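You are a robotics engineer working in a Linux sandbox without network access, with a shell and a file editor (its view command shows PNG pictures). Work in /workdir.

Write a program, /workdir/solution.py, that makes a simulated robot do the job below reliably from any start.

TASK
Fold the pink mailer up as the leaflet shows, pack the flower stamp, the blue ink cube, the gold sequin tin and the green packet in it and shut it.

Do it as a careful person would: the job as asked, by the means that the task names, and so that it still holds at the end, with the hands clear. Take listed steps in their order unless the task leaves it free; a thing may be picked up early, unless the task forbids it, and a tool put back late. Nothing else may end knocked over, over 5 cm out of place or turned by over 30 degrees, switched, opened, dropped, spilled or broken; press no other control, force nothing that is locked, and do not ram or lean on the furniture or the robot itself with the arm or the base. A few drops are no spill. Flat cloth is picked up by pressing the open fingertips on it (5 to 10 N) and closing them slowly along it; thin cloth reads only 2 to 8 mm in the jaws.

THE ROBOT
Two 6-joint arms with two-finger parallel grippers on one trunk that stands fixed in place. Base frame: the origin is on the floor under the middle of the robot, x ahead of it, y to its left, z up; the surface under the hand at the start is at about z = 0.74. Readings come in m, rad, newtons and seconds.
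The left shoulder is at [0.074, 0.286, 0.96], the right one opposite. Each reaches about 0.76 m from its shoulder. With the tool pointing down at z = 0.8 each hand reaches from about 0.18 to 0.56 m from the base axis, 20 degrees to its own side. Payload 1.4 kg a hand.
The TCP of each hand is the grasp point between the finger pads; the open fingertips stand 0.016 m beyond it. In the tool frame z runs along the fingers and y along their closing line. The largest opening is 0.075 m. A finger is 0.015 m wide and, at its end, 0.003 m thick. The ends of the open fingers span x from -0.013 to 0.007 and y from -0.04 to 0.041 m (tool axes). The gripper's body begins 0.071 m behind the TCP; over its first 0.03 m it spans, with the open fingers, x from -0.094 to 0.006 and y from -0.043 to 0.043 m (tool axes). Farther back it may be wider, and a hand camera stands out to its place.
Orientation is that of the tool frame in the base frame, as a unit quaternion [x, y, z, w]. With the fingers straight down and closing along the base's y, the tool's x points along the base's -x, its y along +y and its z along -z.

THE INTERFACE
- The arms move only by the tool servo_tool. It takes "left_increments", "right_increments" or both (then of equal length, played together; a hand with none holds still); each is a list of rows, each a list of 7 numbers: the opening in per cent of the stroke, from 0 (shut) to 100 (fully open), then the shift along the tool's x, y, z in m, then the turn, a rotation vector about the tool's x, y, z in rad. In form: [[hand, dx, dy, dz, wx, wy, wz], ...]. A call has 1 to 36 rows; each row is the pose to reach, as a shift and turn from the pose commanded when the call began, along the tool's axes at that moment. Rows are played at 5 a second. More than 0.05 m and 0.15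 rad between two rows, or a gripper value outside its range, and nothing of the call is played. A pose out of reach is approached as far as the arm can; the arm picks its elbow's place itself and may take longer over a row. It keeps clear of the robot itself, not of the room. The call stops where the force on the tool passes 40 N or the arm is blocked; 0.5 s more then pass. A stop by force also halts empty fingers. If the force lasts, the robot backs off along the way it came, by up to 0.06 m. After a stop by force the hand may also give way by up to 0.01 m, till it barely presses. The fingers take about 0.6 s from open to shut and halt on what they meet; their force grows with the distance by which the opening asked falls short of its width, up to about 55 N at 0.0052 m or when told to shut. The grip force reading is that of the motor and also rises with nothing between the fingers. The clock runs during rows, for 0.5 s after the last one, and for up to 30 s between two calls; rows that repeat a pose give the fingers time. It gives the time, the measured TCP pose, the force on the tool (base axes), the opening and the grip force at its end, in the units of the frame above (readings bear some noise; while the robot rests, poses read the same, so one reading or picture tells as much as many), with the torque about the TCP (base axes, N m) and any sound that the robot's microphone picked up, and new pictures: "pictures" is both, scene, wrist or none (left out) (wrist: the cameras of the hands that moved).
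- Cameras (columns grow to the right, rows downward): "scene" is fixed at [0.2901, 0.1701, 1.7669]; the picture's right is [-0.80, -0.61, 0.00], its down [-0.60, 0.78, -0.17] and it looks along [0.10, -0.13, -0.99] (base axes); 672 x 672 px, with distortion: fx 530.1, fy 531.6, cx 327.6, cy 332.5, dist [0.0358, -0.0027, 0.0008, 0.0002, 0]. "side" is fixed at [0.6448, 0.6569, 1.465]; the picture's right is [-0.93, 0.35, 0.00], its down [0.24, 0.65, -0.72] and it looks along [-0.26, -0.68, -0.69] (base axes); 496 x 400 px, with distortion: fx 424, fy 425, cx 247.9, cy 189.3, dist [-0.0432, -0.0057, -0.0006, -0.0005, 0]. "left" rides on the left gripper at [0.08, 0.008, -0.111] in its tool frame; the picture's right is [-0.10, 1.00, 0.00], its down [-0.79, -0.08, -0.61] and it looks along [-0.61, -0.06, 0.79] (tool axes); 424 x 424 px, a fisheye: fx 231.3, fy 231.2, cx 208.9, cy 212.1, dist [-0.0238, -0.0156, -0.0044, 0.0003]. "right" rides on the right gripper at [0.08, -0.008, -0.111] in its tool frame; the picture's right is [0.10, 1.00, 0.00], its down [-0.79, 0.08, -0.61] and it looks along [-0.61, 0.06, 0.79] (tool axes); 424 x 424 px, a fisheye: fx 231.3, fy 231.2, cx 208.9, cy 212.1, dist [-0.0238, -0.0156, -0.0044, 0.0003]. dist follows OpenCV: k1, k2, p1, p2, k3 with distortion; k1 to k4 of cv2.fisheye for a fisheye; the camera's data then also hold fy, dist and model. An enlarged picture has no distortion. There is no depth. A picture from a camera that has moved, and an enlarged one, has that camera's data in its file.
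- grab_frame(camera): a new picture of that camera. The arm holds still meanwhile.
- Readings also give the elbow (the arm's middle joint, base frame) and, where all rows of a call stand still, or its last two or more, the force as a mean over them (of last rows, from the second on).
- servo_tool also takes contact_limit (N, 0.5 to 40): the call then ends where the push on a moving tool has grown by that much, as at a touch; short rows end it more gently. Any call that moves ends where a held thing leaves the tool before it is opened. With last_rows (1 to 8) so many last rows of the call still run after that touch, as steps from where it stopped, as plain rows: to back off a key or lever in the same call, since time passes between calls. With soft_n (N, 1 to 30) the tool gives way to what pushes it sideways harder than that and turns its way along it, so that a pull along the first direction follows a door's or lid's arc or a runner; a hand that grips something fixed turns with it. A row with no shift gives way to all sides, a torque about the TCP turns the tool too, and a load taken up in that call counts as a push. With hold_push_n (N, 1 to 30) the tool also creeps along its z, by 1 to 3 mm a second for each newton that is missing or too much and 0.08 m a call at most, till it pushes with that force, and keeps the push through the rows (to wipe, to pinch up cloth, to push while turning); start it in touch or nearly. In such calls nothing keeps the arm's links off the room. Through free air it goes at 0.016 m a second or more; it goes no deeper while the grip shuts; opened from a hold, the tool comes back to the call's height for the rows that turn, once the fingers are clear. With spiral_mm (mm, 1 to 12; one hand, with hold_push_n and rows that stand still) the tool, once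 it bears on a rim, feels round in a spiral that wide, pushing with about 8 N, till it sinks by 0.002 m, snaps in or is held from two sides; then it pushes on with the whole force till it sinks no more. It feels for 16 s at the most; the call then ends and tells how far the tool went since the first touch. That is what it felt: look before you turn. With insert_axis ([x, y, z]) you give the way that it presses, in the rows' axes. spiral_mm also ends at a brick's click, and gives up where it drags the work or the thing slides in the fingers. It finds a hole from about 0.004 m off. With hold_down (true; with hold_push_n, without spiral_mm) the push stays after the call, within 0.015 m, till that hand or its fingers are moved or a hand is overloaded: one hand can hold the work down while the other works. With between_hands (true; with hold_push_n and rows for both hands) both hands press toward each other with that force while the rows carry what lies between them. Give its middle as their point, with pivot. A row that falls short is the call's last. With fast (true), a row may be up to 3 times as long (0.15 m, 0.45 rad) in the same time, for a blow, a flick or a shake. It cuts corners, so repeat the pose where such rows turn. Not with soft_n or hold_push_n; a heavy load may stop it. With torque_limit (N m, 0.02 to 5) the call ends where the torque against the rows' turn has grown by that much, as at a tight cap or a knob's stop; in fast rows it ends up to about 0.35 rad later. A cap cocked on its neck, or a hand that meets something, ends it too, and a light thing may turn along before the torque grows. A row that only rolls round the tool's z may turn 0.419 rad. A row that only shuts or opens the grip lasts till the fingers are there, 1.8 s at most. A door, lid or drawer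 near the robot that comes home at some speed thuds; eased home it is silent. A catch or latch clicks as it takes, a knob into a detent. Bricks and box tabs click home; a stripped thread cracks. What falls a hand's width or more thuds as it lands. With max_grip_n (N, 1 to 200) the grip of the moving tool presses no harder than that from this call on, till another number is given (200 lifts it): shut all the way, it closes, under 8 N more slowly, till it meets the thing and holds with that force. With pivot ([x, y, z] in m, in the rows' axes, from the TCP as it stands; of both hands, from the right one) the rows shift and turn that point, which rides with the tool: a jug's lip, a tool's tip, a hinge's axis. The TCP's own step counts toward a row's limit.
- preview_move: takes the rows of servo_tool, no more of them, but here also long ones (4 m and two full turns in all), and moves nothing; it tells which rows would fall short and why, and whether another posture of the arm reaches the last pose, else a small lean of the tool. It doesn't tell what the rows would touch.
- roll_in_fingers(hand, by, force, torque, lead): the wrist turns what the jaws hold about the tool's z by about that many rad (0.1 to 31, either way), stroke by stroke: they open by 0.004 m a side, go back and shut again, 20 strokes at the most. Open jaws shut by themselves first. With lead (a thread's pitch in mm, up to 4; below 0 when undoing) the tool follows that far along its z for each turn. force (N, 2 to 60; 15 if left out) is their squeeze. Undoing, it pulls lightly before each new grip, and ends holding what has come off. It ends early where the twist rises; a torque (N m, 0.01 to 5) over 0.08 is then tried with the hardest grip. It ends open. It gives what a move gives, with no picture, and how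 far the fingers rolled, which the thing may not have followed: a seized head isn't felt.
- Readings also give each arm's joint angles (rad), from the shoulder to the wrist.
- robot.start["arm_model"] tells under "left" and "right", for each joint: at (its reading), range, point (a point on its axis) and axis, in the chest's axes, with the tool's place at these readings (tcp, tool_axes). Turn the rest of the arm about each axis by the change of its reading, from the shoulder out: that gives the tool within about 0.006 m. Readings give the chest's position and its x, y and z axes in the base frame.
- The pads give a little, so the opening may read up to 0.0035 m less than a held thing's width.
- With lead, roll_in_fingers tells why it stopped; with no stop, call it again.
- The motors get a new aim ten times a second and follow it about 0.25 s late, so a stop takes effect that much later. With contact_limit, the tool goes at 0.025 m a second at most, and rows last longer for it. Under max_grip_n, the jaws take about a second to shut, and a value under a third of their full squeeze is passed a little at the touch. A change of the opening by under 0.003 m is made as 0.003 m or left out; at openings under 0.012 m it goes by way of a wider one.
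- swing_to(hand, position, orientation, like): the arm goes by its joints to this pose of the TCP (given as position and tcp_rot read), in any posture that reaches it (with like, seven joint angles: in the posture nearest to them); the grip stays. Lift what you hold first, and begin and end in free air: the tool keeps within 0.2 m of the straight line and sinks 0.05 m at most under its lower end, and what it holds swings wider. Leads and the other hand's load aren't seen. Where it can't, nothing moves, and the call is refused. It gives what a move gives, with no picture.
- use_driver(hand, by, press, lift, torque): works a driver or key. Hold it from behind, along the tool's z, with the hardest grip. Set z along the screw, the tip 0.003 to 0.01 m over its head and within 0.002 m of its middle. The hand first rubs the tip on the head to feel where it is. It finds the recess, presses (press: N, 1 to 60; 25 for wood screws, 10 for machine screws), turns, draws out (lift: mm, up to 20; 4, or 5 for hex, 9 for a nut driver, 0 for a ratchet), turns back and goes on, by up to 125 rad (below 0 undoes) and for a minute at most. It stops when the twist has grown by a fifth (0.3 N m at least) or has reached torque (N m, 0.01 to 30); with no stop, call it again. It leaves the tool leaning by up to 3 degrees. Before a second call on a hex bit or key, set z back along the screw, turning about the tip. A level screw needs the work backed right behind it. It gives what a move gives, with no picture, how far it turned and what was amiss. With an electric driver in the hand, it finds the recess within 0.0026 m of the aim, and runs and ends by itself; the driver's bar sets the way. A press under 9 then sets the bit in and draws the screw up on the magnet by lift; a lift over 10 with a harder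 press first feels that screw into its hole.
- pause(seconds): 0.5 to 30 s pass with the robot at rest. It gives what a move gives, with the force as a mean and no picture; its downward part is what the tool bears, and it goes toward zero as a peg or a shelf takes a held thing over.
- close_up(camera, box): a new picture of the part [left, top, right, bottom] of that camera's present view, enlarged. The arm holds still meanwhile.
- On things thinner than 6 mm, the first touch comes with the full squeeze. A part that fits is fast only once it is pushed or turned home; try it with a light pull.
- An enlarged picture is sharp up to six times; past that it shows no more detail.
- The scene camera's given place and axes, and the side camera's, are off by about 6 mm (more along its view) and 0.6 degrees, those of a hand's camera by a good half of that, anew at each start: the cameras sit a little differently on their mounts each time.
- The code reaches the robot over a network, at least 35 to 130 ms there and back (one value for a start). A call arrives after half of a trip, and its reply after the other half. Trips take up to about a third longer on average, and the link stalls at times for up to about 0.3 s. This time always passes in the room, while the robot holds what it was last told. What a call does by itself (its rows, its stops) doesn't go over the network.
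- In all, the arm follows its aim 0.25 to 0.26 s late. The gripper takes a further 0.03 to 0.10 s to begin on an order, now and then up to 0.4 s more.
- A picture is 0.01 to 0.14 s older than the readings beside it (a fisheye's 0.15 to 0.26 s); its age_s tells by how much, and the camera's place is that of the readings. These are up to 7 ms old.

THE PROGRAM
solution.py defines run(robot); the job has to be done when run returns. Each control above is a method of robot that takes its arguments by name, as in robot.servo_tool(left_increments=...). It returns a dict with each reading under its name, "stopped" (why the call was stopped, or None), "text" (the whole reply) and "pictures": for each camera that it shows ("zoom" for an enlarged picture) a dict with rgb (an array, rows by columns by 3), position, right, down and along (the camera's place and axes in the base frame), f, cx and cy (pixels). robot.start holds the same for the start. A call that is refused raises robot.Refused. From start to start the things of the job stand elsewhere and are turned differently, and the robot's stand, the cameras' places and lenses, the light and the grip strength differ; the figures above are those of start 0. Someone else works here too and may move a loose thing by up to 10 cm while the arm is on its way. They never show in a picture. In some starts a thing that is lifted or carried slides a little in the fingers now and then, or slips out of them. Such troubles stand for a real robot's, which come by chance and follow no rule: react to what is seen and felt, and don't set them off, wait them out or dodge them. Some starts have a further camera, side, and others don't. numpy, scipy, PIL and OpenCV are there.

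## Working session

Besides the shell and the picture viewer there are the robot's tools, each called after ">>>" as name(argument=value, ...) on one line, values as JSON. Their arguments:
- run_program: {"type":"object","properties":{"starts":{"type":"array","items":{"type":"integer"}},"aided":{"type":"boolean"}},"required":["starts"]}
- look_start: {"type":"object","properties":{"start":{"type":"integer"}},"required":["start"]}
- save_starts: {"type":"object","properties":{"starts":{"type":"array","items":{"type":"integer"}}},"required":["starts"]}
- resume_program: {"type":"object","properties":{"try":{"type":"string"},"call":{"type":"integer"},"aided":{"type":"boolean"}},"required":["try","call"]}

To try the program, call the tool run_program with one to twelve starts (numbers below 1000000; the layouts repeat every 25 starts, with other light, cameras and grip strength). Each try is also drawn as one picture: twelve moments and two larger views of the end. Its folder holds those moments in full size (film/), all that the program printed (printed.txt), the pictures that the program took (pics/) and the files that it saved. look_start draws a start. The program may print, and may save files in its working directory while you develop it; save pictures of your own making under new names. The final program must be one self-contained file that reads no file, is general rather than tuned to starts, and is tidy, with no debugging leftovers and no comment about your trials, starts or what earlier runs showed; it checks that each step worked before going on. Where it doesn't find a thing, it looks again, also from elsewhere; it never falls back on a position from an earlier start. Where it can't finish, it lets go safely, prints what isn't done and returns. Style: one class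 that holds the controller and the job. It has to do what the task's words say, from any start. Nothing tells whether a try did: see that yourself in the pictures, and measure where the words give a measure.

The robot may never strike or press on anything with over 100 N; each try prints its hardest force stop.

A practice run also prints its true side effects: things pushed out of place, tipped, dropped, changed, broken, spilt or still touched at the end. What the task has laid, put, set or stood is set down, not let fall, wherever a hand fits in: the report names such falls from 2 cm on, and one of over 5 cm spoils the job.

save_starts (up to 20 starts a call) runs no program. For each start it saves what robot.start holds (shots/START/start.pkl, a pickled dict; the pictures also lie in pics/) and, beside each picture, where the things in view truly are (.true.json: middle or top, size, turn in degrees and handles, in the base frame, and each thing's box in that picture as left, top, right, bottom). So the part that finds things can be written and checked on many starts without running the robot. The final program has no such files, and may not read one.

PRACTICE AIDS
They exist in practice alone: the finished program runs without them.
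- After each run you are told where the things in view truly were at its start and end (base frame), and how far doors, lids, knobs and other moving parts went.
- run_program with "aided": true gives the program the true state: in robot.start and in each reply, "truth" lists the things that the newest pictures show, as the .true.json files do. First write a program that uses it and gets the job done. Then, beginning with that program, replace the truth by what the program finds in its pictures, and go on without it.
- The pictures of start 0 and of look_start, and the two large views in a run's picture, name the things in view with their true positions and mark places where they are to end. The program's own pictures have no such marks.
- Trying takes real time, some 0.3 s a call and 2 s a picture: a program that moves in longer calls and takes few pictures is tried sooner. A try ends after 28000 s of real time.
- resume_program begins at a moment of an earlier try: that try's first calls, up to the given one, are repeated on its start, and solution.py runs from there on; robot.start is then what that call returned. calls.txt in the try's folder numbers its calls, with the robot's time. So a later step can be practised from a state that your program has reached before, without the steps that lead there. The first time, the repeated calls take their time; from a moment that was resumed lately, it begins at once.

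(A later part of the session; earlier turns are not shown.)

```bash
cd /workdir; cat dev/prim.py dev/prim2.py dev/e44.py
```

```text
UP=A(0,0,1)
def nrm(v): return v/np.linalg.norm(v)
def polar(H,u,a,r,back=0):
    a=np.radians(a); e=u*np.cos(a)+UP*np.sin(a); n=u*np.sin(a)-UP*np.cos(a)
    return H+e*r+n*back,e
def padoff(d,h,M,u,g):
    R=M@DOWN; sy=np.sign(R[:,1]@u); x=.006 if R[2,0]<-.05 else (-.0049 if R[2,0]>.05 else .0005)
    d.off[h]=A(x,sy*.0375*g/100,.016)
def strut(d,h,H,u,L,M,N,top,O,g=55,lead=3,dz=3.5):
    padoff(d,h,M,u,g); E=H+u*L
    one(d,h,E+u*5+UP*30,M=M,g=g); one(d,h,E+u*5+UP*8)
    one(d,h,E+u*3.5-UP*dz,step=.005,hold=1); one(d,h,E-UP*dz,F=-u*N,hold=1)
    w=[]
    for a in range(5,top+1,5):
        p,e=polar(H,u,a,L,1.5); w.append(W(d,p+UP*lead,F=-e*N))
    d.go(**{h:w},step=.003,pictures='wrist'); d.angles(O)
    p,e=polar(H,u,top-15,L+12)
    d.go(**{h:[W(d,p,F=(0,0,0)),W(d,p+u*20)]},step=.015,pictures='wrist',hold=1); d.angles(O)
def scoop(d,h,H,u,L,M,a0,top,O,g=55,N=4,dip=12,r1=None,wait=0,back=True):
    padoff(d,h,M,u,g); E,_=polar(H,u,a0,L,1.5); R=M@DOWN; slope=-(R[:,2]@u)/-R[2,2]
    z=max(4,E[2]-dip); T=E+(z-E[2])*(UP+u*slope); v=T-H; r0=np.linalg.norm(v); b0=np.degrees(np.arctan2(v[2],v@u)); r1=r1 or L-16
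    one(d,h,T+u*22+UP*25,T+u*16,M=M,g=g); one(d,h,T,step=.006)
    w=[]
    for a in np.linspace(b0,top,int((top-b0)/8)+2):
        t=np.clip((a-b0)/(70-b0),0,1); p,e=polar(H,u,a,r0+(r1-r0)*t,1.5*t+3*np.clip((a-90)/60,0,1)); w.append(W(d,p,F=-e*N*(1-t)))
    d.go(**{h:w},step=.008,pictures='wrist',hold=1); d.angles(O)
    if wait: d.call('pause',seconds=wait)
    if back:
        rest=.55*(top-12)
        d.go(**{h:[W(d,polar(H,u,a,r1,4)[0]) for a in np.linspace(top,rest-10,8)]+[W(d,polar(H,u,rest-10,L+15,14)[0]+UP*10)]},step=.015,pictures='wrist',hold=1); d.angles(O)
X,Y=A(1,0,0),A(0,1,0)
def fix(d):
    c,B=d.box(); d.e.x[BOX:BOX+2]=c[:2]; d.e.x[BOX+5]=np.arctan2(B[1,0],B[0,0])
def see(d,cams=('scene',),**k):
    t=d.tang(); d.e.bent(3,**t); look(d,cams,**k)
def hold(d,h,H,N=24,yaw=None,p0=8,g=100,z=3):
    d.off[h]=A(.006,0,.016)
    if yaw is None: yaw=azim(d,h,(*H,0))
    M=first(d,h,[(*H,0),(*H,40)],[Rz(yaw)@Ry(-p) for p in range(p0,50,4)])
    d.go(**{h:[W(d,(*H,z+30),M,g),W(d,(*H,z+8))]})
    F=N*.35; d.go(**{h:[W(d,(*H,z)),W(d,F=(0,0,-F))]},step=.005)
    for k in range(4):
        f=d.F(h)[2]
        if f>N-4: break
        F+=min(8,(N-f)*.55); d.go(**{h:[W(d,F=(0,0,-F))]})
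OTHER={'left':'right','right':'left'}
def strut(d,h,H,u,L,M,N,top,O,g=55,lead=3,dz=2.5):
    padoff(d,h,M,u,g); E=H+u*L; o=OTHER[h]; F0=d.force[o]@d.e.box()[1]
    one(d,h,E+u*5+UP*30,M=M,g=g); one(d,h,E+u*5+UP*8)
    one(d,h,E+u*4-UP*dz,step=.005,hold=1)
    ts=(.25,.5,.75,1)
    d.go(**{h:[W(d,E+u*4*(1-t)-UP*dz,F=-u*N*t) for t in ts],o:[W(d,F=F0+u*N*.5*t) for t in ts]},hold=1,pictures='wrist'); d.angles(O)
    w=[]
    for a in range(5,top+1,5):
        p,e=polar(H,u,a,L,1.5); w.append(W(d,p+UP*lead,F=-e*N))
    d.go(**{h:w[:4]},step=.003,pictures='wrist'); d.angles(O)
    d.go(**{h:w[4:]},step=.004,pictures='wrist'); d.angles(O)
    p,e=polar(H,u,top-15,L+12)
    d.go(**{h:[W(d,p,F=(0,0,0)),W(d,p+u*20)],o:[W(d,F=F0)]},step=.015,pictures='wrist',hold=1); d.angles(O)
def strut(d,h,H,u,L,M,N,top,O,g=55,lead=3,dz=2.5,down=6,step=.004):
    padoff(d,h,M,u,g); E=H+u*L; o=OTHER[h]; F0=d.force[o]@d.e.box()[1]
    one(d,h,E+u*5+UP*30,M=M,g=g); one(d,h,E+u*5+UP*8)
    one(d,h,E+u*4-UP*dz,step=.005,hold=1)
    ts=(.25,.5,.75,1)
    d.go(**{h:[W(d,E+u*4*(1-t)-UP*dz,F=-u*N*t-UP*down*t) for t in ts],o:[W(d,F=F0+u*N*.4*t) for t in ts]},hold=1,pictures='wrist'); d.angles(O)
    w=[]
    for a in range(5,top+1,5):
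        p,e=polar(H,u,a,L,1.5); w.append(W(d,p+UP*lead,F=-e*N-UP*down*max(0,1-a/10)))
    d.go(**{h:w[:2]},step=step,pictures='wrist'); d.angles(O)
    d.go(**{h:w[2:5]},step=step,pictures='wrist'); d.angles(O)
    d.go(**{h:w[5:]},step=step,pictures='wrist'); d.angles(O)
    p,e=polar(H,u,top-15,L+12)
    d.go(**{h:[W(d,p,F=(0,0,0)),W(d,p+u*20)],o:[W(d,F=F0)]},step=.015,pictures='wrist',hold=1); d.angles(O)
def over(d,h,H,u,a0,top,r0,r1,Mf,O,y=None,wait=2,back=3):
    """closed fingers push a flap from a0 to top"""
    def w(a,b=back):
        t=np.clip((a-a0)/(top-a0),0,1); return W(d,polar(H,u,a,r0+(r1-r0)*t,b)[0],Mf(t),0)
    d.go(**{h:[w(a) for a in np.linspace(a0,top,14)]},step=.012,pictures='both',hold=1); d.angles(O)
    if wait: d.call('pause',seconds=wait)
    return w
def mir(h,M): S=np.diag([1,SG[h],1]); return S@M@S
def mp(h,p): return A(p[0],SG[h]*p[1],p[2])
def front_ear(d,h,O,gap=9,wait=2):
    M=mir(h,Rx(-28)@Rz(-90)); d.off[h]=A(0,0,.016); z=36
    def w(a,g=75,r=40): a=np.radians(a); return W(d,mp(h,(-61.5+r*np.sin(a)-g/2,94.8+r*np.cos(a),z)),M,g/.75)
    d.go(**{h:[W(d,mp(h,(-115,190,100)),M,60),w(-35,45,48)]}); 
    d.go(**{h:[w(a,g) for a,g in((-15,45),(0,45),(20,45),(40,50),(60,55),(80,60),(100,60),(120,55),(140,45))]},step=.012,pictures='wrist'); d.angles(O)
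    d.go(**{h:[W(d,mp(h,(-63.5+g/2,58,z)),M,g/.75) for g in(28,20,14,gap)]},hold=2,pictures='wrist'); d.angles(O)
    d.call('pause',seconds=wait)
    d.go(**{h:[W(d,mp(h,(-63.5+20,58,z)),M,60),W(d,mp(h,(-43,90,z+60)))]},pictures='both'); d.angles(O)
def back_ear(d,h,O,top=150,lean=38,r=42,wait=2):
    d.off[h]=A(0,0,.010)
    def w(a,g,r=r,z=40): return W(d,mp(h,A(61.5,94.8,z)+Rz(a)@A(0,r,0)),mir(h,Rz(a-90)@Ry(-lean)),g)
    d.go(**{h:[w(0,60,r+60,110)]}); d.go(**{h:[w(0,60)]},pictures='wrist'); d.go(**{h:[w(0,7)]},hold=3); d.angles(O)
    for lo,hi in((0,90),(90,top)):
        d.go(**{h:[w(a,7) for a in np.linspace(lo,hi,9)[1:]]},pictures='both' if hi==top else 'wrist',turn=.13); d.angles(O)
    d.call('pause',seconds=wait)
    d.go(**{h:[w(a,7) for a in np.linspace(top,85,6)[1:]]+[w(85,25),w(85,25),w(80,25,r+40,95)]},pictures='both',turn=.13); d.angles(O)
def ear(d,h,end,O,top=150,r=42,z=38,wait=2,a0=0):
    """end +1 back, -1 front"""
    d.off[h]=A(0,0,.010); wall=d.tang()['back' if end>0 else 'front']
    def w(a,g,r=r,z=z,lean=90):
        p=A(end*(61.5+z/np.tan(np.radians(lean))),94.8,z)+Rz(end*a)@A(0,r,0); b=max(a,a0)
        return W(d,mp(h,p),mir(h,Rz(b-90)@Ry(-38) if end>0 else Rz(90-b)@Ry(-18)),g)
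    d.go(**{h:[w(0,60,r+60,110) if end>0 else w(0,60,r+10,110,80)]}); d.go(**{h:[w(0,60,lean=wall)]},pictures='wrist')
    d.go(**{h:[w(0,30,lean=wall),w(a0,7,lean=(90+wall)/2)]},hold=2); d.angles(O)
    for lo,hi in((a0,90),(90,top)):
        d.go(**{h:[w(a,7) for a in np.linspace(lo,hi,9)[1:]]},pictures='wrist',turn=.13); d.angles(O)
    d.call('pause',seconds=wait)
    d.go(**{h:[w(top-8,25),w(top-15,25)]+[w(a,25) for a in np.linspace(top-15,85,5)[1:]]+[w(85,35,r+(35 if end>0 else -10),100)]},pictures='both',turn=.13); d.angles(O)
def ear(d,h,end,O,top=145,r=44,z=36,wait=2,a0=0):
    """end +1 back, -1 front"""
    d.off[h]=A(0,0,.010); wall=d.tang()['back' if end>0 else 'front']
    def w(a,g,r=r,z=z,lean=82):
        p=A(end*(61.5+z/np.tan(np.radians(lean))),94.8,z)+Rz(end*a)@A(0,r,0); b=max(a,a0)
        return W(d,mp(h,p),mir(h,Rz(b-90)@Ry(-np.interp(a,(80,135),(38,22))) if end>0 else Rz(90-b)@Ry(-18)),g)
    d.go(**{h:[w(0,60,r+60,110) if end>0 else w(0,60,r+10,110)]}); d.go(**{h:[w(0,60,lean=wall)]},pictures='wrist')
    d.go(**{h:[w(0,30,lean=wall),w(a0,9)]},hold=2); d.angles(O)
    for lo,hi in((a0,90),(90,top)):
        d.go(**{h:[w(a,9) for a in np.linspace(lo,hi,9)[1:]]},pictures='wrist',turn=.13); d.angles(O)
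    d.call('pause',seconds=wait)
    d.go(**{h:[w(top-8,25),w(top-15,25)]+[w(a,25) for a in np.linspace(top-15,85,5)[1:]]+[w(85,35,r+(25 if end>0 else -10),95)]},pictures='both',turn=.13); d.angles(O)
def ear(d,h,end,O,top=145,r=44,z=26,wait=2,a0=0):
    """end +1 back, -1 front"""
    d.off[h]=A(0,0,.016); wall=d.tang()['back' if end>0 else 'front']
    def w(a,gap,r=r,z=z,lean=82):
        p=A(end*(61.5+z/np.tan(np.radians(lean))),94.8,z)+Rz(end*a)@A(0,r,0); b=max(a,a0)
        if end>0:
            t=np.clip((a-80)/25,0,1); gap=max(gap,7+23*t); p=p+t*A(-5+6*np.clip((a-105)/40,0,1),2-gap/2,0)
        return W(d,mp(h,p),mir(h,Rz(min(b,90)-90)@Ry(-38) if end>0 else Rz(90-b)@Ry(-18)),gap/.75)
    d.go(**{h:[w(0,45,r+60,110) if end>0 else w(0,45,r+10,110)]}); d.go(**{h:[w(0,45,lean=wall)]},pictures='wrist')
    d.go(**{h:[w(0,22,lean=wall),w(a0,7)]},hold=2); d.angles(O)
    for lo,hi in((a0,90),(90,top)):
        d.go(**{h:[w(a,7) for a in np.linspace(lo,hi,9)[1:]]},pictures='wrist',turn=.13); d.angles(O)
    d.call('pause',seconds=wait)
    d.go(**{h:[w(top-8,19),w(top-15,19)]+[w(a,19) for a in np.linspace(top-15,80,5)[1:]]+[w(80,25,r+(35 if end>0 else 0),95)]},pictures='both',turn=.13); d.angles(O)
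def grab_front(d,h,O,y=50,z=32,pitch=35,wall=None):
    d.off[h]=A(0,0,.016); wall=wall or d.tang()['front']; M=mir(h,Rz(-90)@Ry(-pitch))
    def w(lean,gap,y=y,z=z): return W(d,mp(h,(-61.5-z/np.tan(np.radians(lean)),y,z)),M,gap/.75)
    d.go(**{h:[w(80,45,y+25,105),w(wall-4,45,y+10,70),w(wall,45)]})
    d.go(**{h:[w(wall,20),w(88,8),w(88,0)]},hold=3,max_grip_n=30); d.angles(O)
    def tilt(a,F=0):
        T=Rx(-a); p=A(0,98.2,0)+T@(A(-62.6,y,z)-A(0,98.2,0))
        return W(d,mp(h,p),mir(h,T)@M,None,(0,0,-F))
    return tilt
def chain(d,h,O,tilt,x=-8,pitch=24,r=44):
    o=OTHER[h]; d.off[h]=A(0,0,.016)
    def w(y,z,lean,gap=0,pitch=pitch):
        M=Rx(-lean)@Ry(-pitch); return W(d,mp(h,A(x,y,z)+M@Y*gap/2),mir(h,M),gap/.75)
    d.go(**{h:[w(250,70,42,0,10),w(250,12,42,0,10)],o:[tilt(7)]},pictures='both'); d.angles(O)
    d.go(**{h:[w(214,9,42,0,10)]},step=.01,pictures='wrist'); d.go(**{o:[tilt(0),tilt(0,8)]},turn=.04,pictures='wrist'); d.angles(O)
    def up(a): t=a/90; p,_=polar(A(0,98.2,1.5),Y,a,116-2*t,4*t); return w(p[1],p[2],42,0,10+(pitch-10)*min(1,1.5*t))
    d.go(**{h:[up(a) for a in np.linspace(4,50,6)[1:]]},step=.012,pictures='wrist'); d.angles(O)
    d.go(**{h:[up(a) for a in np.linspace(50,90,6)[1:]]},step=.012,pictures='both'); d.angles(O)
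    def roll(a):
        t=np.radians(min(90,a*.65)); c=A(0,98.2-6.8*np.sin(t),64.6+6.8*np.cos(t))
        p,_=polar(c,Y,90+a,r,np.interp(a,(0,90,180),(4,2.5,1.5))); lean=np.interp(a,(0,70,110,160),(42,20,15,0))
        gap=np.interp(a,(10,70),(0,70)) if a<95 else (np.interp(a,(95,130,170),(114,102,99.7))-p[1])/np.cos(np.radians(lean))
        return w(p[1],p[2],lean,gap)
    for lo,hi in((0,50),(50,90),(90,130),(130,165)):
        d.go(**{h:[roll(a) for a in np.linspace(lo,hi,6)[1:]]},step=.008,pictures='wrist'); d.angles(O)
    d.go(**{h:[w(94.8-g/2,24,0,g) for g in(16,13,10,7)]},hold=3,pictures='both'); d.angles(O); print(d.r[h+'_grasp_force'])
    d.go(**{h:[w(94.8-15,24,0,30),w(94.8-15,24,0,30),w(94.8-15,100,0,30)]},pictures='both'); d.angles(O)
def settle(d,h,n=2,lim=9):
    for k in range(n):
        e=(d.aim(h)[0]-d.tip(h)[0])*A(1,1,0); F=d.force[h]+e*260; F*=min(1,lim/(np.linalg.norm(F)+1e-9))
        d.go(**{h:[(None,None,None,F)]},hold=1,pictures='wrist')
def drag(d,x,y,hd,pts={'left':(0,150),'right':(0,-150)},N=5):
    c0,B0=d.e.box(); h0=np.degrees(np.arctan2(B0[1,0],B0[0,0]))
    M={'left':Rx(-10),'right':Rx(20)@Ry(-12)}
    for h in pts: d.off[h]=A(0,0,.016)
    def pose(h,t,z,F=0):
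        c=c0+(A(x,y,c0[2])-c0)*t; B=Rz(h0+(hd-h0)*t); return (c+B@A(*pts[h],z)/1000,B@M[h]@DOWN,0,A(0,0,-F))
    d.go(**{h:[pose(h,0,70),pose(h,0,12)] for h in pts})
    d.go(**{h:[pose(h,0,3),pose(h,0,3,N)] for h in pts},step=.005,hold=1)
    d.go(**{h:[pose(h,1,3,N)] for h in pts},step=.012,turn=.05,hold=2)
    d.go(**{h:[pose(h,1,3),pose(h,1,90)] for h in pts},pictures='both')
    d.e.x[BOX:BOX+2]=x,y; d.e.x[BOX+5]=np.radians(hd); d.angles('front back')
def start(d,O):
    h='left'; P0=12
    M=Rx(-50)@Ry(-P0); n=Rx(-50)@Y; d.off[h]=A(.006,0,.016)
    def w(y,z,gap): return W(d,A(196,y,z)-n*gap/2,M,gap/.75)
    d.go(left=[w(160,40,28),w(152,5,28)]); d.go(left=[w(120,5,28)],step=.01)
    G=A(196,87.4,1.5)+Rx(38)@A(0,28,0)
    d.go(left=[W(d,G,M,12),W(d,G,M,0)],hold=6,step=.008,max_grip_n=14,pictures='wrist'); d.angles(O); print(d.r['left_grasp_force'])
    unhold(d,'right',50)
    H=(-95,-15); MR=Rx(25)@Rz(90)
    d.go(right=[W(d,(*H,40),MR,50),W(d,(*H,11))]); d.go(right=[W(d,(*H,3)),W(d,F=(0,0,-12))],step=.005)
    def at(a,b): return W(d,A(-61.5,0,1.5)+Ry(-a)@(A(123,0,0)+Ry(-b)@(G-A(61.5,0,1.5))),Ry(-a-b)@M)
    d.go(left=[at(a,min(5,a/6)) for a in np.linspace(0,70,12)[1:]],step=.02,pictures='wrist'); d.angles(O)
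    d.go(left=[at(a,5) for a in(60,50,40,32)],step=.03); unhold(d,'right',50)
    d.go(left=[at(a,5) for a in(20,10,0)],right=[W(d,(-40,-60,70),Rz(25)@Ry(-28),100)],step=.02,pictures='both'); d.angles(O)
    fix(d)
    hold(d,'right',(-22,-45),yaw=25,p0=28); d.angles(O)
    def lid(b,F=0):
        wing=np.interp(b,(10,90),(38,2)); T=Ry(-b)@Rx(wing-38)
        return W(d,A(61.5,0,3)+Ry(-b)@(A(0,87.4,0)+Rx(wing-38)@(G-A(61.5,87.4,1.5))),T@M@Ry(np.interp(b,(5,90),(0,P0+52))),None,Ry(-b)@UP*F)
    d.go(left=[lid(b,b/70) for b in range(10,91,10)],step=.02,pictures='wrist'); d.angles(O)
    d.go(left=[lid(b) for b in (80,70,60,50,42)],step=.02,pictures='wrist'); d.angles(O)
    unhold(d,'right',60); d.go(right=[W(d,(-20,-150,90),Rz(60)@Ry(-30)),W(d,(0,-205,60),Rz(90)@Ry(-30))],pictures='both'); d.angles(O)
    fix(d); hold(d,'right',(0,-212),yaw=90,p0=30,N=27)
    d.go(left=[lid(b,b/70) for b in (50,60,70,80,90,100,110,120,130,134)],step=.02,pictures='both',hold=1); d.angles(O)
    d.go(left=[lid(b) for b in range(130,69,-10)],step=.02,pictures='wrist'); d.angles(O)
    d.go(left=[W(d,g=50)],hold=2,max_grip_n=200); p=laim(d,h)
    d.go(left=[W(d,p+A(0,55,40))],pictures='both'); d.angles(O)
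def front(d,O):
    h='left'; M=Rx(-33)@Ry(-18)@Rz(-90); H=A(-61.5,48,1.5)
    unhold(d,'right',90)
    d.go(left=[W(d,(-60,150,140),M,40)],right=[W(d,(10,-100,110),Rz(90)@Ry(-42),10)],pictures='both')
    fix(d); see(d,('left','right','scene'))
    hold(d,'right',(14,-42),yaw=90,p0=42,N=27,g=10)
    padoff(d,h,M,-X,40); a0=d.tang()['front']; E,_=polar(H,-X,a0,62.8,1.5); T=E+A(3,0,-12)
    one(d,h,T-X*22+UP*30,T-X*16,M=M,g=40); one(d,h,T,step=.006)
    def w(a,F=1): return W(d,polar(H,-X,a,np.interp(a,(20,70),(56,54)),1.5)[0]+UP*3,F=Ry(a)@UP*F*np.interp(a,(20,60,135),(0,2,3.5)))
    d.go(left=[w(a) for a in np.linspace(a0-5,90,8)],step=.01,pictures='wrist'); d.angles(O)
    d.go(left=[w(a) for a in np.linspace(90,138,7)[1:]],step=.01,pictures='wrist',hold=1); d.angles(O)
    d.call('pause',seconds=8)
    d.go(left=[w(a,0) for a in np.linspace(130,62,8)]+[W(d,polar(H,-X,60,80,14)[0]+UP*10)],step=.015,pictures='wrist',hold=1); d.angles(O)
    unhold(d,'right',90)
    d.go(left=[W(d,(-60,190,130))],right=[W(d,(0,-205,90))],pictures='both'); fix(d); d.angles(O)
def ears(d,O):
    see(d,('left','right','scene'))
    hold(d,'right',(0,-212),yaw=90,p0=30,N=27); h='left'
    d.go(left=[W(d,(20,200,130),Rz(-90)@Ry(-38))])
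    ear(d,h,1,O,wait=6); ear(d,h,-1,O,wait=6)
    unhold(d,'right',90)
    d.go(left=[W(d,(-20,150,120)),W(d,(0,205,60),Rz(-90)@Ry(-30),100)],right=[W(d,(20,-210,110))],pictures='both'); d.angles(O)
    fix(d); see(d,('left','right','scene'))
    hold(d,'left',(0,212),yaw=-90,p0=30,N=27)
    h='right'
    ear(d,h,1,O,wait=6); ear(d,h,-1,O,a0=25,wait=6)
    M=Rx(20)@Ry(-10)@Rz(90); one(d,h,(-100,-50,95),(-100,-50,50),M=M,g=0); one(d,h,(-63,-50,55),F=(2,0,0),step=.012,pictures='wrist'); d.angles(O); one(d,h,(-90,-50,55),(-90,-70,110),F=(0,0,0),step=.012)
    unhold(d,'left',90); d.go(left=[W(d,(0,212,110))],right=[W(d,(-20,-150,130))],pictures='both'); d.angles(O)
def ear(d,h,end,O,wait=5,r=42,u=28):
    d.off[h]=A(0,0,.016); wall=d.tang()['back' if end>0 else 'front']
    def w(a,out=0,up=0,F=0):
        th=wall-np.interp(a,(90,150),(0,12)); E=A(end*np.cos(np.radians(th)),0,np.sin(np.radians(th))); V=A(-end*E[2],0,end*E[0])
        c,s=np.cos(np.radians(a)),np.sin(np.radians(a)); n=Y*s-V*c
        p=A(end*61.5,94.8+out,1.5+up)+E*u+r*(Y*c+V*s)+n*6
        M=Rx(-np.interp(a,(45,90,130),(42,25,8)))@Ry(-np.interp(a,(30,90),(15,40))) if end>0 else Rx(-12)@Ry(-15)
        return W(d,mp(h,p),mir(h,M),0,mp(h,-n*F))
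    a0=-30 if end>0 else -50
    d.go(**{h:[w(a0,70 if end>0 else 20,75),w(a0,45 if end>0 else 10,10),w(a0)]})
    d.go(**{h:[w(a,F=1) for a in np.linspace(a0,90,9)[1:]]},step=.015,pictures='wrist'); d.angles(O)
    d.go(**{h:[w(a,F=1.3) for a in np.linspace(90,148,6)[1:]]},step=.015,pictures='wrist',hold=1); d.angles(O)
    d.call('pause',seconds=wait)
    d.go(**{h:[w(a) for a in np.linspace(148,70,6)[1:]]+[w(70,15,10),w(70,25,75)]},pictures='both'); d.angles(O)
def ears(d,O):
    see(d,('left','right','scene'))
    hold(d,'right',(0,-212),yaw=90,p0=30,N=27); h='left'
    ear(d,h,1,O); ear(d,h,-1,O)
    unhold(d,'right',90)
    d.go(left=[W(d,(-20,170,120)),W(d,(0,205,60),Rz(-90)@Ry(-30),100)],right=[W(d,(20,-230,110))],pictures='both'); d.angles(O)
    fix(d); see(d,('left','right','scene'))
    hold(d,'left',(0,212),yaw=-90,p0=30,N=27)
    h='right'
    ear(d,h,1,O); ear(d,h,-1,O)
    one(d,h,(-110,-60,100),(-110,-50,50),g=0); one(d,h,(-68,-50,52),F=(2,0,0),step=.012,pictures='wrist'); d.angles(O); one(d,h,(-100,-50,52),(-100,-70,110),F=(0,0,0),step=.012)
    unhold(d,'left',90); d.go(left=[W(d,(0,212,110))],right=[W(d,(-40,-150,130))],pictures='both'); d.angles(O)
def ear(d,h,end,O,wait=5,r=44,u=30):
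    d.off[h]=A(0,0,.016); wall=d.tang()['back' if end>0 else 'front']
    def w(a,out=0,up=0,F=0):
        th=wall-np.interp(a,(90,150),(0,12)); E=A(end*np.cos(np.radians(th)),0,np.sin(np.radians(th))); V=A(-end*E[2],0,end*E[0])
        c,s=np.cos(np.radians(a)),np.sin(np.radians(a)); n=Y*s-V*c
        p=A(end*61.5,94.8+out,1.5)+E*u+r*(Y*c+V*s)+n*6; p[2]=max(p[2],24 if end>0 else 36)+up
        M=Rx(-np.interp(a,(60,100,135),(50,25,8)))@Ry(-np.interp(a,(0,60,100,135),(15,45,45,39))) if end>0 else Rx(-12)@Ry(-14)
        return W(d,mp(h,p),mir(h,M),0,mp(h,-n*F))
    a0=-35 if end>0 else -50; top=148 if end>0 else 142
    d.go(**{h:[w(a0,70 if end>0 else 20,75),w(a0,45 if end>0 else 10,10),w(a0)]})
    d.go(**{h:[w(a,F=1) for a in np.linspace(a0,90,9)[1:]]},step=.015,pictures='wrist'); d.angles(O)
    d.go(**{h:[w(a,F=1.3) for a in np.linspace(90,top,6)[1:]]},step=.015,pictures='wrist',hold=1); d.angles(O)
    d.call('pause',seconds=wait)
    d.go(**{h:[w(a) for a in np.linspace(top,70,6)[1:]]+[w(70,15,10),w(70,25,75)]},pictures='both'); d.angles(O)
def grab_ear(d,h,O,wall):
    d.off[h]=A(0,0,.016)
    def w(th,gap=0,tilt=0,F=0,back=0):
        M=Ry(-45+(90-th)*.6); p=A(61.5,94.8,1.5)+Ry(90-th)@A(-34,0,30)+M@UP*back; T=Rx(-tilt); e=A(0,98.2,0)
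        return W(d,mp(h,e+T@(p-e)),mir(h,T@M),gap/.75,(0,0,-F))
    d.go(**{h:[w(wall,40,back=75)]}); d.go(**{h:[w(wall,40)]},step=.015)
    d.go(**{h:[w(wall,10),w(wall,0)]},hold=4,max_grip_n=35); d.go(**{h:[w(88)]},pictures='both',turn=.06); d.angles(O)
    return w
def rise(d,h,O,tilt,x=-8,pitch=24):
    o=OTHER[h]; d.off[h]=A(0,0,.016)
    def w(y,z,lean,gap=0,pitch=pitch):
        M=Rx(-lean)@Ry(-pitch); return W(d,mp(h,A(x,y,z)+M@Y*gap/2),mir(h,M),gap/.75)
    d.go(**{h:[w(255,90,42,0,10),w(255,12,42,0,10)]}); d.go(**{o:[tilt(7)]},pictures='both',turn=.06); d.angles(O)
    d.go(**{h:[w(214,9,42,0,10)]},step=.01,pictures='wrist'); d.go(**{o:[tilt(0),tilt(0,8)]},turn=.04,pictures='wrist'); d.angles(O)
    def up(a): t=a/90; p,_=polar(A(0,98.2,1.5),Y,a,116-2*t,4*t); return w(p[1],p[2],42,0,10+(pitch-10)*min(1,1.5*t))
    d.go(**{h:[up(a) for a in np.linspace(4,50,6)[1:]]},step=.012,pictures='wrist'); d.angles(O)
    d.go(**{h:[up(a) for a in np.linspace(50,90,6)[1:]]},step=.012,pictures='both'); d.angles(O)
def roll(d,h,O,x=-8,pitch=24,r=44):
    def w(y,z,lean,gap=0,pitch=pitch):
        M=Rx(-lean)@Ry(-pitch); return W(d,mp(h,A(x,y,z)+M@Y*gap/2),mir(h,M),gap/.75)
    def roll(a):
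        t=np.radians(min(90,a*.65)); c=A(0,98.2-6.8*np.sin(t),64.6+6.8*np.cos(t))
        p,_=polar(c,Y,90+a,r,np.interp(a,(0,90,180),(4,2.5,1.5))); lean=np.interp(a,(0,70,110,160),(42,20,15,0))
        gap=np.interp(a,(10,70),(0,70)) if a<95 else (np.interp(a,(95,130,170),(114,102,99.7))-p[1])/np.cos(np.radians(lean))
        return w(p[1],p[2],lean,gap)
    for lo,hi in((0,50),(50,90),(90,130),(130,165)):
        d.go(**{h:[roll(a) for a in np.linspace(lo,hi,6)[1:]]},step=.008,pictures='wrist'); d.angles(O)
    d.go(**{h:[w(94.8-g/2,24,0,g) for g in(16,13,10,7)]},hold=3,pictures='both'); d.angles(O); print(d.r[h+'_grasp_force'])
    d.go(**{h:[w(94.8-15,24,0,30),w(94.8-15,24,0,30),w(94.8-15,100,0,30)]},pictures='both'); d.angles(O)
def ear(d,h,end,O,wait=5,r=44,u=30):
    d.off[h]=A(0,0,.016); wall=d.tang()['back' if end>0 else 'front']
    def w(a,out=0,up=0,F=0):
        th=wall-np.interp(a,(90,150),(0,12)); E=A(end*np.cos(np.radians(th)),0,np.sin(np.radians(th))); V=A(-end*E[2],0,end*E[0])
        c,s=np.cos(np.radians(a)),np.sin(np.radians(a)); n=Y*s-V*c
        p=A(end*61.5,94.8+out,1.5)+E*u+r*(Y*c+V*s)+n*(6 if end>0 else 4); p[2]=max(p[2],24)+up
        M=Rx(-np.interp(a,(60,100,135),(50,25,8)))@Ry(-np.interp(a,(0,60,100,135),(15,45,45,39))) if end>0 else Rz(-90)@Ry(-33)
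        return W(d,mp(h,p),mir(h,M),0,mp(h,-n*F))
    a0=-35 if end>0 else -42; top=148 if end>0 else 146
    d.go(**{h:[w(a0,70 if end>0 else 30,75),w(a0,45 if end>0 else 10,10),w(a0)]})
    d.go(**{h:[w(a,F=1) for a in np.linspace(a0,90,9)[1:]]},step=.015,pictures='wrist'); d.angles(O)
    d.go(**{h:[w(a,F=1.3) for a in np.linspace(90,top,6)[1:]]},step=.015,pictures='wrist',hold=1); d.angles(O)
    d.call('pause',seconds=wait)
    d.go(**{h:[w(a) for a in np.linspace(top,70,6)[1:]]+[w(70,15,10),w(70,25,75)]},pictures='both'); d.angles(O)
def press_ears(d,h,O,lean=5,N=12):
    M=Rz(-90)@Ry(-lean); d.off[h]=A(-.045,0,.016-.036)
    def w(z,gap,F=0): return W(d,mp(h,(0,94.8,z)),mir(h,M),gap/.75,(0,0,-F))
    d.go(**{h:[w(120,75),w(76,75)]},pictures='wrist'); d.angles(O)
    d.go(**{h:[w(69,72),w(67,54),w(62,34)]},step=.002,pictures='wrist'); d.angles(O)
    d.go(**{h:[w(56,16)]},step=.002,pictures='wrist',hold=1); d.angles(O)
    for z in (54,52,50,48,46):
        d.go(**{h:[w(z,14)]},hold=1,pictures='wrist'); d.angles(O)
        if d.F(h)[2]>N: break
def under(d,h,O,tilt,x=-8):
    o=OTHER[h]; d.off[h]=A(0,0,.016); M=mir(h,Rx(-42)@Ry(-10))
    d.go(**{h:[W(d,mp(h,(x,255,90)),M,0),W(d,mp(h,(x,255,12)))]}); d.go(**{o:[tilt(7)]},pictures='both',turn=.06); d.angles(O)
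    d.go(**{h:[W(d,mp(h,(x,214,9)))]},step=.01,pictures='wrist'); d.go(**{o:[tilt(0)]},turn=.04,pictures='wrist'); d.angles(O)
def lift(d,h,O,x=-8,pitch=24):
    def up(a): t=a/90; p,_=polar(A(x,98.2,1.5),Y,a,116-2*t,4*t); return W(d,mp(h,p),mir(h,Rx(-42)@Ry(-10-(pitch-10)*min(1,1.5*t))),0)
    d.go(**{h:[up(a) for a in np.linspace(4,50,6)[1:]]},step=.012,pictures='wrist'); d.angles(O)
    d.go(**{h:[up(a) for a in np.linspace(50,90,6)[1:]]},step=.012,pictures='both'); d.angles(O)
def grab_front(d,h,O,y=55,z=32,pitch=35,wall=None,to=86):
    d.off[h]=A(0,0,.016); wall=wall or d.tang()['front']; M=mir(h,Rz(-90)@Ry(-pitch))
    def w(lean,gap,y=y,z=z): return W(d,mp(h,(-61.5-z/np.tan(np.radians(lean)),y,z)),Ry(lean-90)@M if gap<10 else M,gap/.75)
    d.go(**{h:[w(80,40,y+25,105),w(wall-4,40,y+10,70),w(wall,40)]})
    d.go(**{h:[w(wall,20),w(to,8),w(to,0)]},hold=3,max_grip_n=30)
    def tilt(a,F=0):
        T=Rx(-a); p=A(0,98.2,0)+T@(A(-61.5-z/np.tan(np.radians(to)),y,z)-A(0,98.2,0))
        return W(d,mp(h,p),mir(h,T)@Ry(to-90)@M,None,(0,0,-F))
    d.go(**{h:[tilt(0,4)]},pictures='wrist'); d.angles(O)
    return tilt
def drop_front(d,h):
    p=laim(d,h); d.go(**{h:[W(d,F=(0,0,0)),W(d,g=45),W(d),W(d),W(d,p+mp(h,(-4,10,45))),W(d,mp(h,(-40,150,130)))]},max_grip_n=200,pictures='both')
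def ear(d,h,end,O,wait=5,r=44,u=30,wall=None):
    d.off[h]=A(0,0,.016); wall=wall or d.tang()['back' if end>0 else 'front']
    def w(a,out=0,up=0,F=0):
        th=wall-np.interp(a,(90,150),(0,12))*(end>0); E=A(end*np.cos(np.radians(th)),0,np.sin(np.radians(th))); V=A(-end*E[2],0,end*E[0])
        c,s=np.cos(np.radians(a)),np.sin(np.radians(a)); n=Y*s-V*c
        p=A(end*61.5,94.8+out,1.5)+E*u+r*(Y*c+V*s)+n*(6 if end>0 else 4); p[2]=max(p[2],24)+up
        M=Rx(-np.interp(a,(60,100,135),(50,25,8)))@Ry(-np.interp(a,(0,60,100,135),(15,45,45,39))) if end>0 else Rz(-90)@Ry(-33)
        return W(d,mp(h,p),mir(h,M),0,mp(h,-n*F))
    a0=-35 if end>0 else -42; top=148 if end>0 else 150
    d.go(**{h:[w(a0,70 if end>0 else 30,75),w(a0,45 if end>0 else 10,10),w(a0)]})
    d.go(**{h:[w(a,F=1) for a in np.linspace(a0,90,9)[1:]]},step=.015,pictures='wrist'); d.angles(O)
    d.go(**{h:[w(a,F=1.3) for a in np.linspace(90,top,6)[1:]]},step=.015,pictures='wrist',hold=1); d.angles(O)
    d.call('pause',seconds=wait)
    d.go(**{h:[w(a) for a in np.linspace(top,70,6)[1:]]+[w(70,15,10),w(70,25,75)]},pictures='both'); d.angles(O)
def crush(d,h,w,a0,O,N=12):
    for a in np.arange(a0,a0+25,3):
        d.go(**{h:[w(a)]},hold=1,pictures='wrist'); d.angles(O)
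        if d.F(h)[2]>N: break
    d.call('pause',seconds=7); return a
def back(d,O):
    h='left'; d.off[h]=A(0,0,.016); a0=d.tang()['back']-16
    Mf=lambda a:Rx(np.interp(a,(90,150),(-50,-22)))@Ry(-5)
    def w(a,F=1,out=0):
        return W(d,polar(A(61.5,np.interp(a,(70,110),(70,40))+out,1.5),X,a,np.interp(a,(60,100,135),(75,60,54)),6)[0],Mf(a),0,Ry(-a)@UP*F*np.interp(a,(70,135),(0,3.5)))
    d.go(left=[w(a0,0,110)]); d.go(left=[w(a0,0)],step=.015,pictures='wrist'); d.angles(O)
    for lo,hi in((a0,100),(100,142)):
        d.go(left=[w(a) for a in np.linspace(lo,hi,7)[1:]],step=.012,pictures='wrist'); d.angles(O)
    top=crush(d,h,w,145,O)
    d.go(left=[w(a,0) for a in np.linspace(top,66,10)[1:]]+[w(66,0,110)],step=.02,pictures='both'); d.angles(O)
def front(d,O):
    h='left'; M=Rx(-33)@Ry(-18)@Rz(-90); H=A(-61.5,48,1.5)
    unhold(d,'right',90)
    d.go(left=[W(d,(-20,190,120)),W(d,(-60,150,140),M,40)],right=[W(d,(10,-100,110),Rz(90)@Ry(-42),10)],pictures='both')
    fix(d); see(d,('left','right','scene'))
    hold(d,'right',(14,-42),yaw=90,p0=42,N=27,g=10)
    padoff(d,h,M,-X,40); a0=d.tang()['front']; E,_=polar(H,-X,a0,62.8,1.5); T=E+A(3,0,-12)
    one(d,h,T-X*22+UP*30,T-X*16,M=M,g=40); one(d,h,T,step=.006)
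    def w(a,F=1): return W(d,polar(H,-X,a,np.interp(a,(20,70),(56,54)),1.5)[0]+UP*3,F=Ry(a)@UP*F*np.interp(a,(20,60,135),(0,2,3.5)))
    d.go(left=[w(a) for a in np.linspace(a0-5,90,8)],step=.01,pictures='wrist'); d.angles(O)
    d.go(left=[w(a) for a in np.linspace(90,138,7)[1:]],step=.01,pictures='wrist',hold=1); d.angles(O)
    top=crush(d,h,w,142,O)
    d.go(left=[w(a,0) for a in np.linspace(top,66,8)]+[W(d,polar(H,-X,60,80,14)[0]+UP*10)],step=.015,pictures='wrist',hold=1); d.angles(O)
    unhold(d,'right',90)
    d.go(left=[W(d,(-60,190,130))],right=[W(d,(-40,-120,110))],pictures='both'); fix(d); d.angles(O)
def run(robot):
    d=Bot(robot,('052_start12',60)); O='front back lid wingL fearL bearL fearR bearR'; P0=12; M=Rx(-50)@Ry(-P0); G=A(196,87.4,1.5)+Rx(38)@A(0,28,0)
    def lid(b,wing=2,F=0):
        T=Ry(-b)@Rx(wing-38)
        return W(d,A(61.5,0,3)+Ry(-b)@(A(0,87.4,0)+Rx(wing-38)@(G-A(61.5,87.4,1.5))),T@M@Ry(np.interp(b,(5,90),(0,P0+52))),None,Ry(-b)@UP*F)
    d.go(left=[lid(b,wg) for b,wg in((125,-5),(115,-12),(105,-20),(100,-28))],step=.02,pictures='wrist',hold=1); d.angles(O)
    d.go(left=[lid(b,wg) for b,wg in((90,-15),(80,-5),(70,0))],step=.02,pictures='wrist'); d.angles(O)
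    d.go(left=[W(d,g=50)],hold=2,max_grip_n=200)
    p,R=d.aim('left'); d.go(left=[(p-R[:,2]*.05,)],pictures='both'); d.angles(O)
    fix(d); back(d,O); front(d,O); d.save()
```

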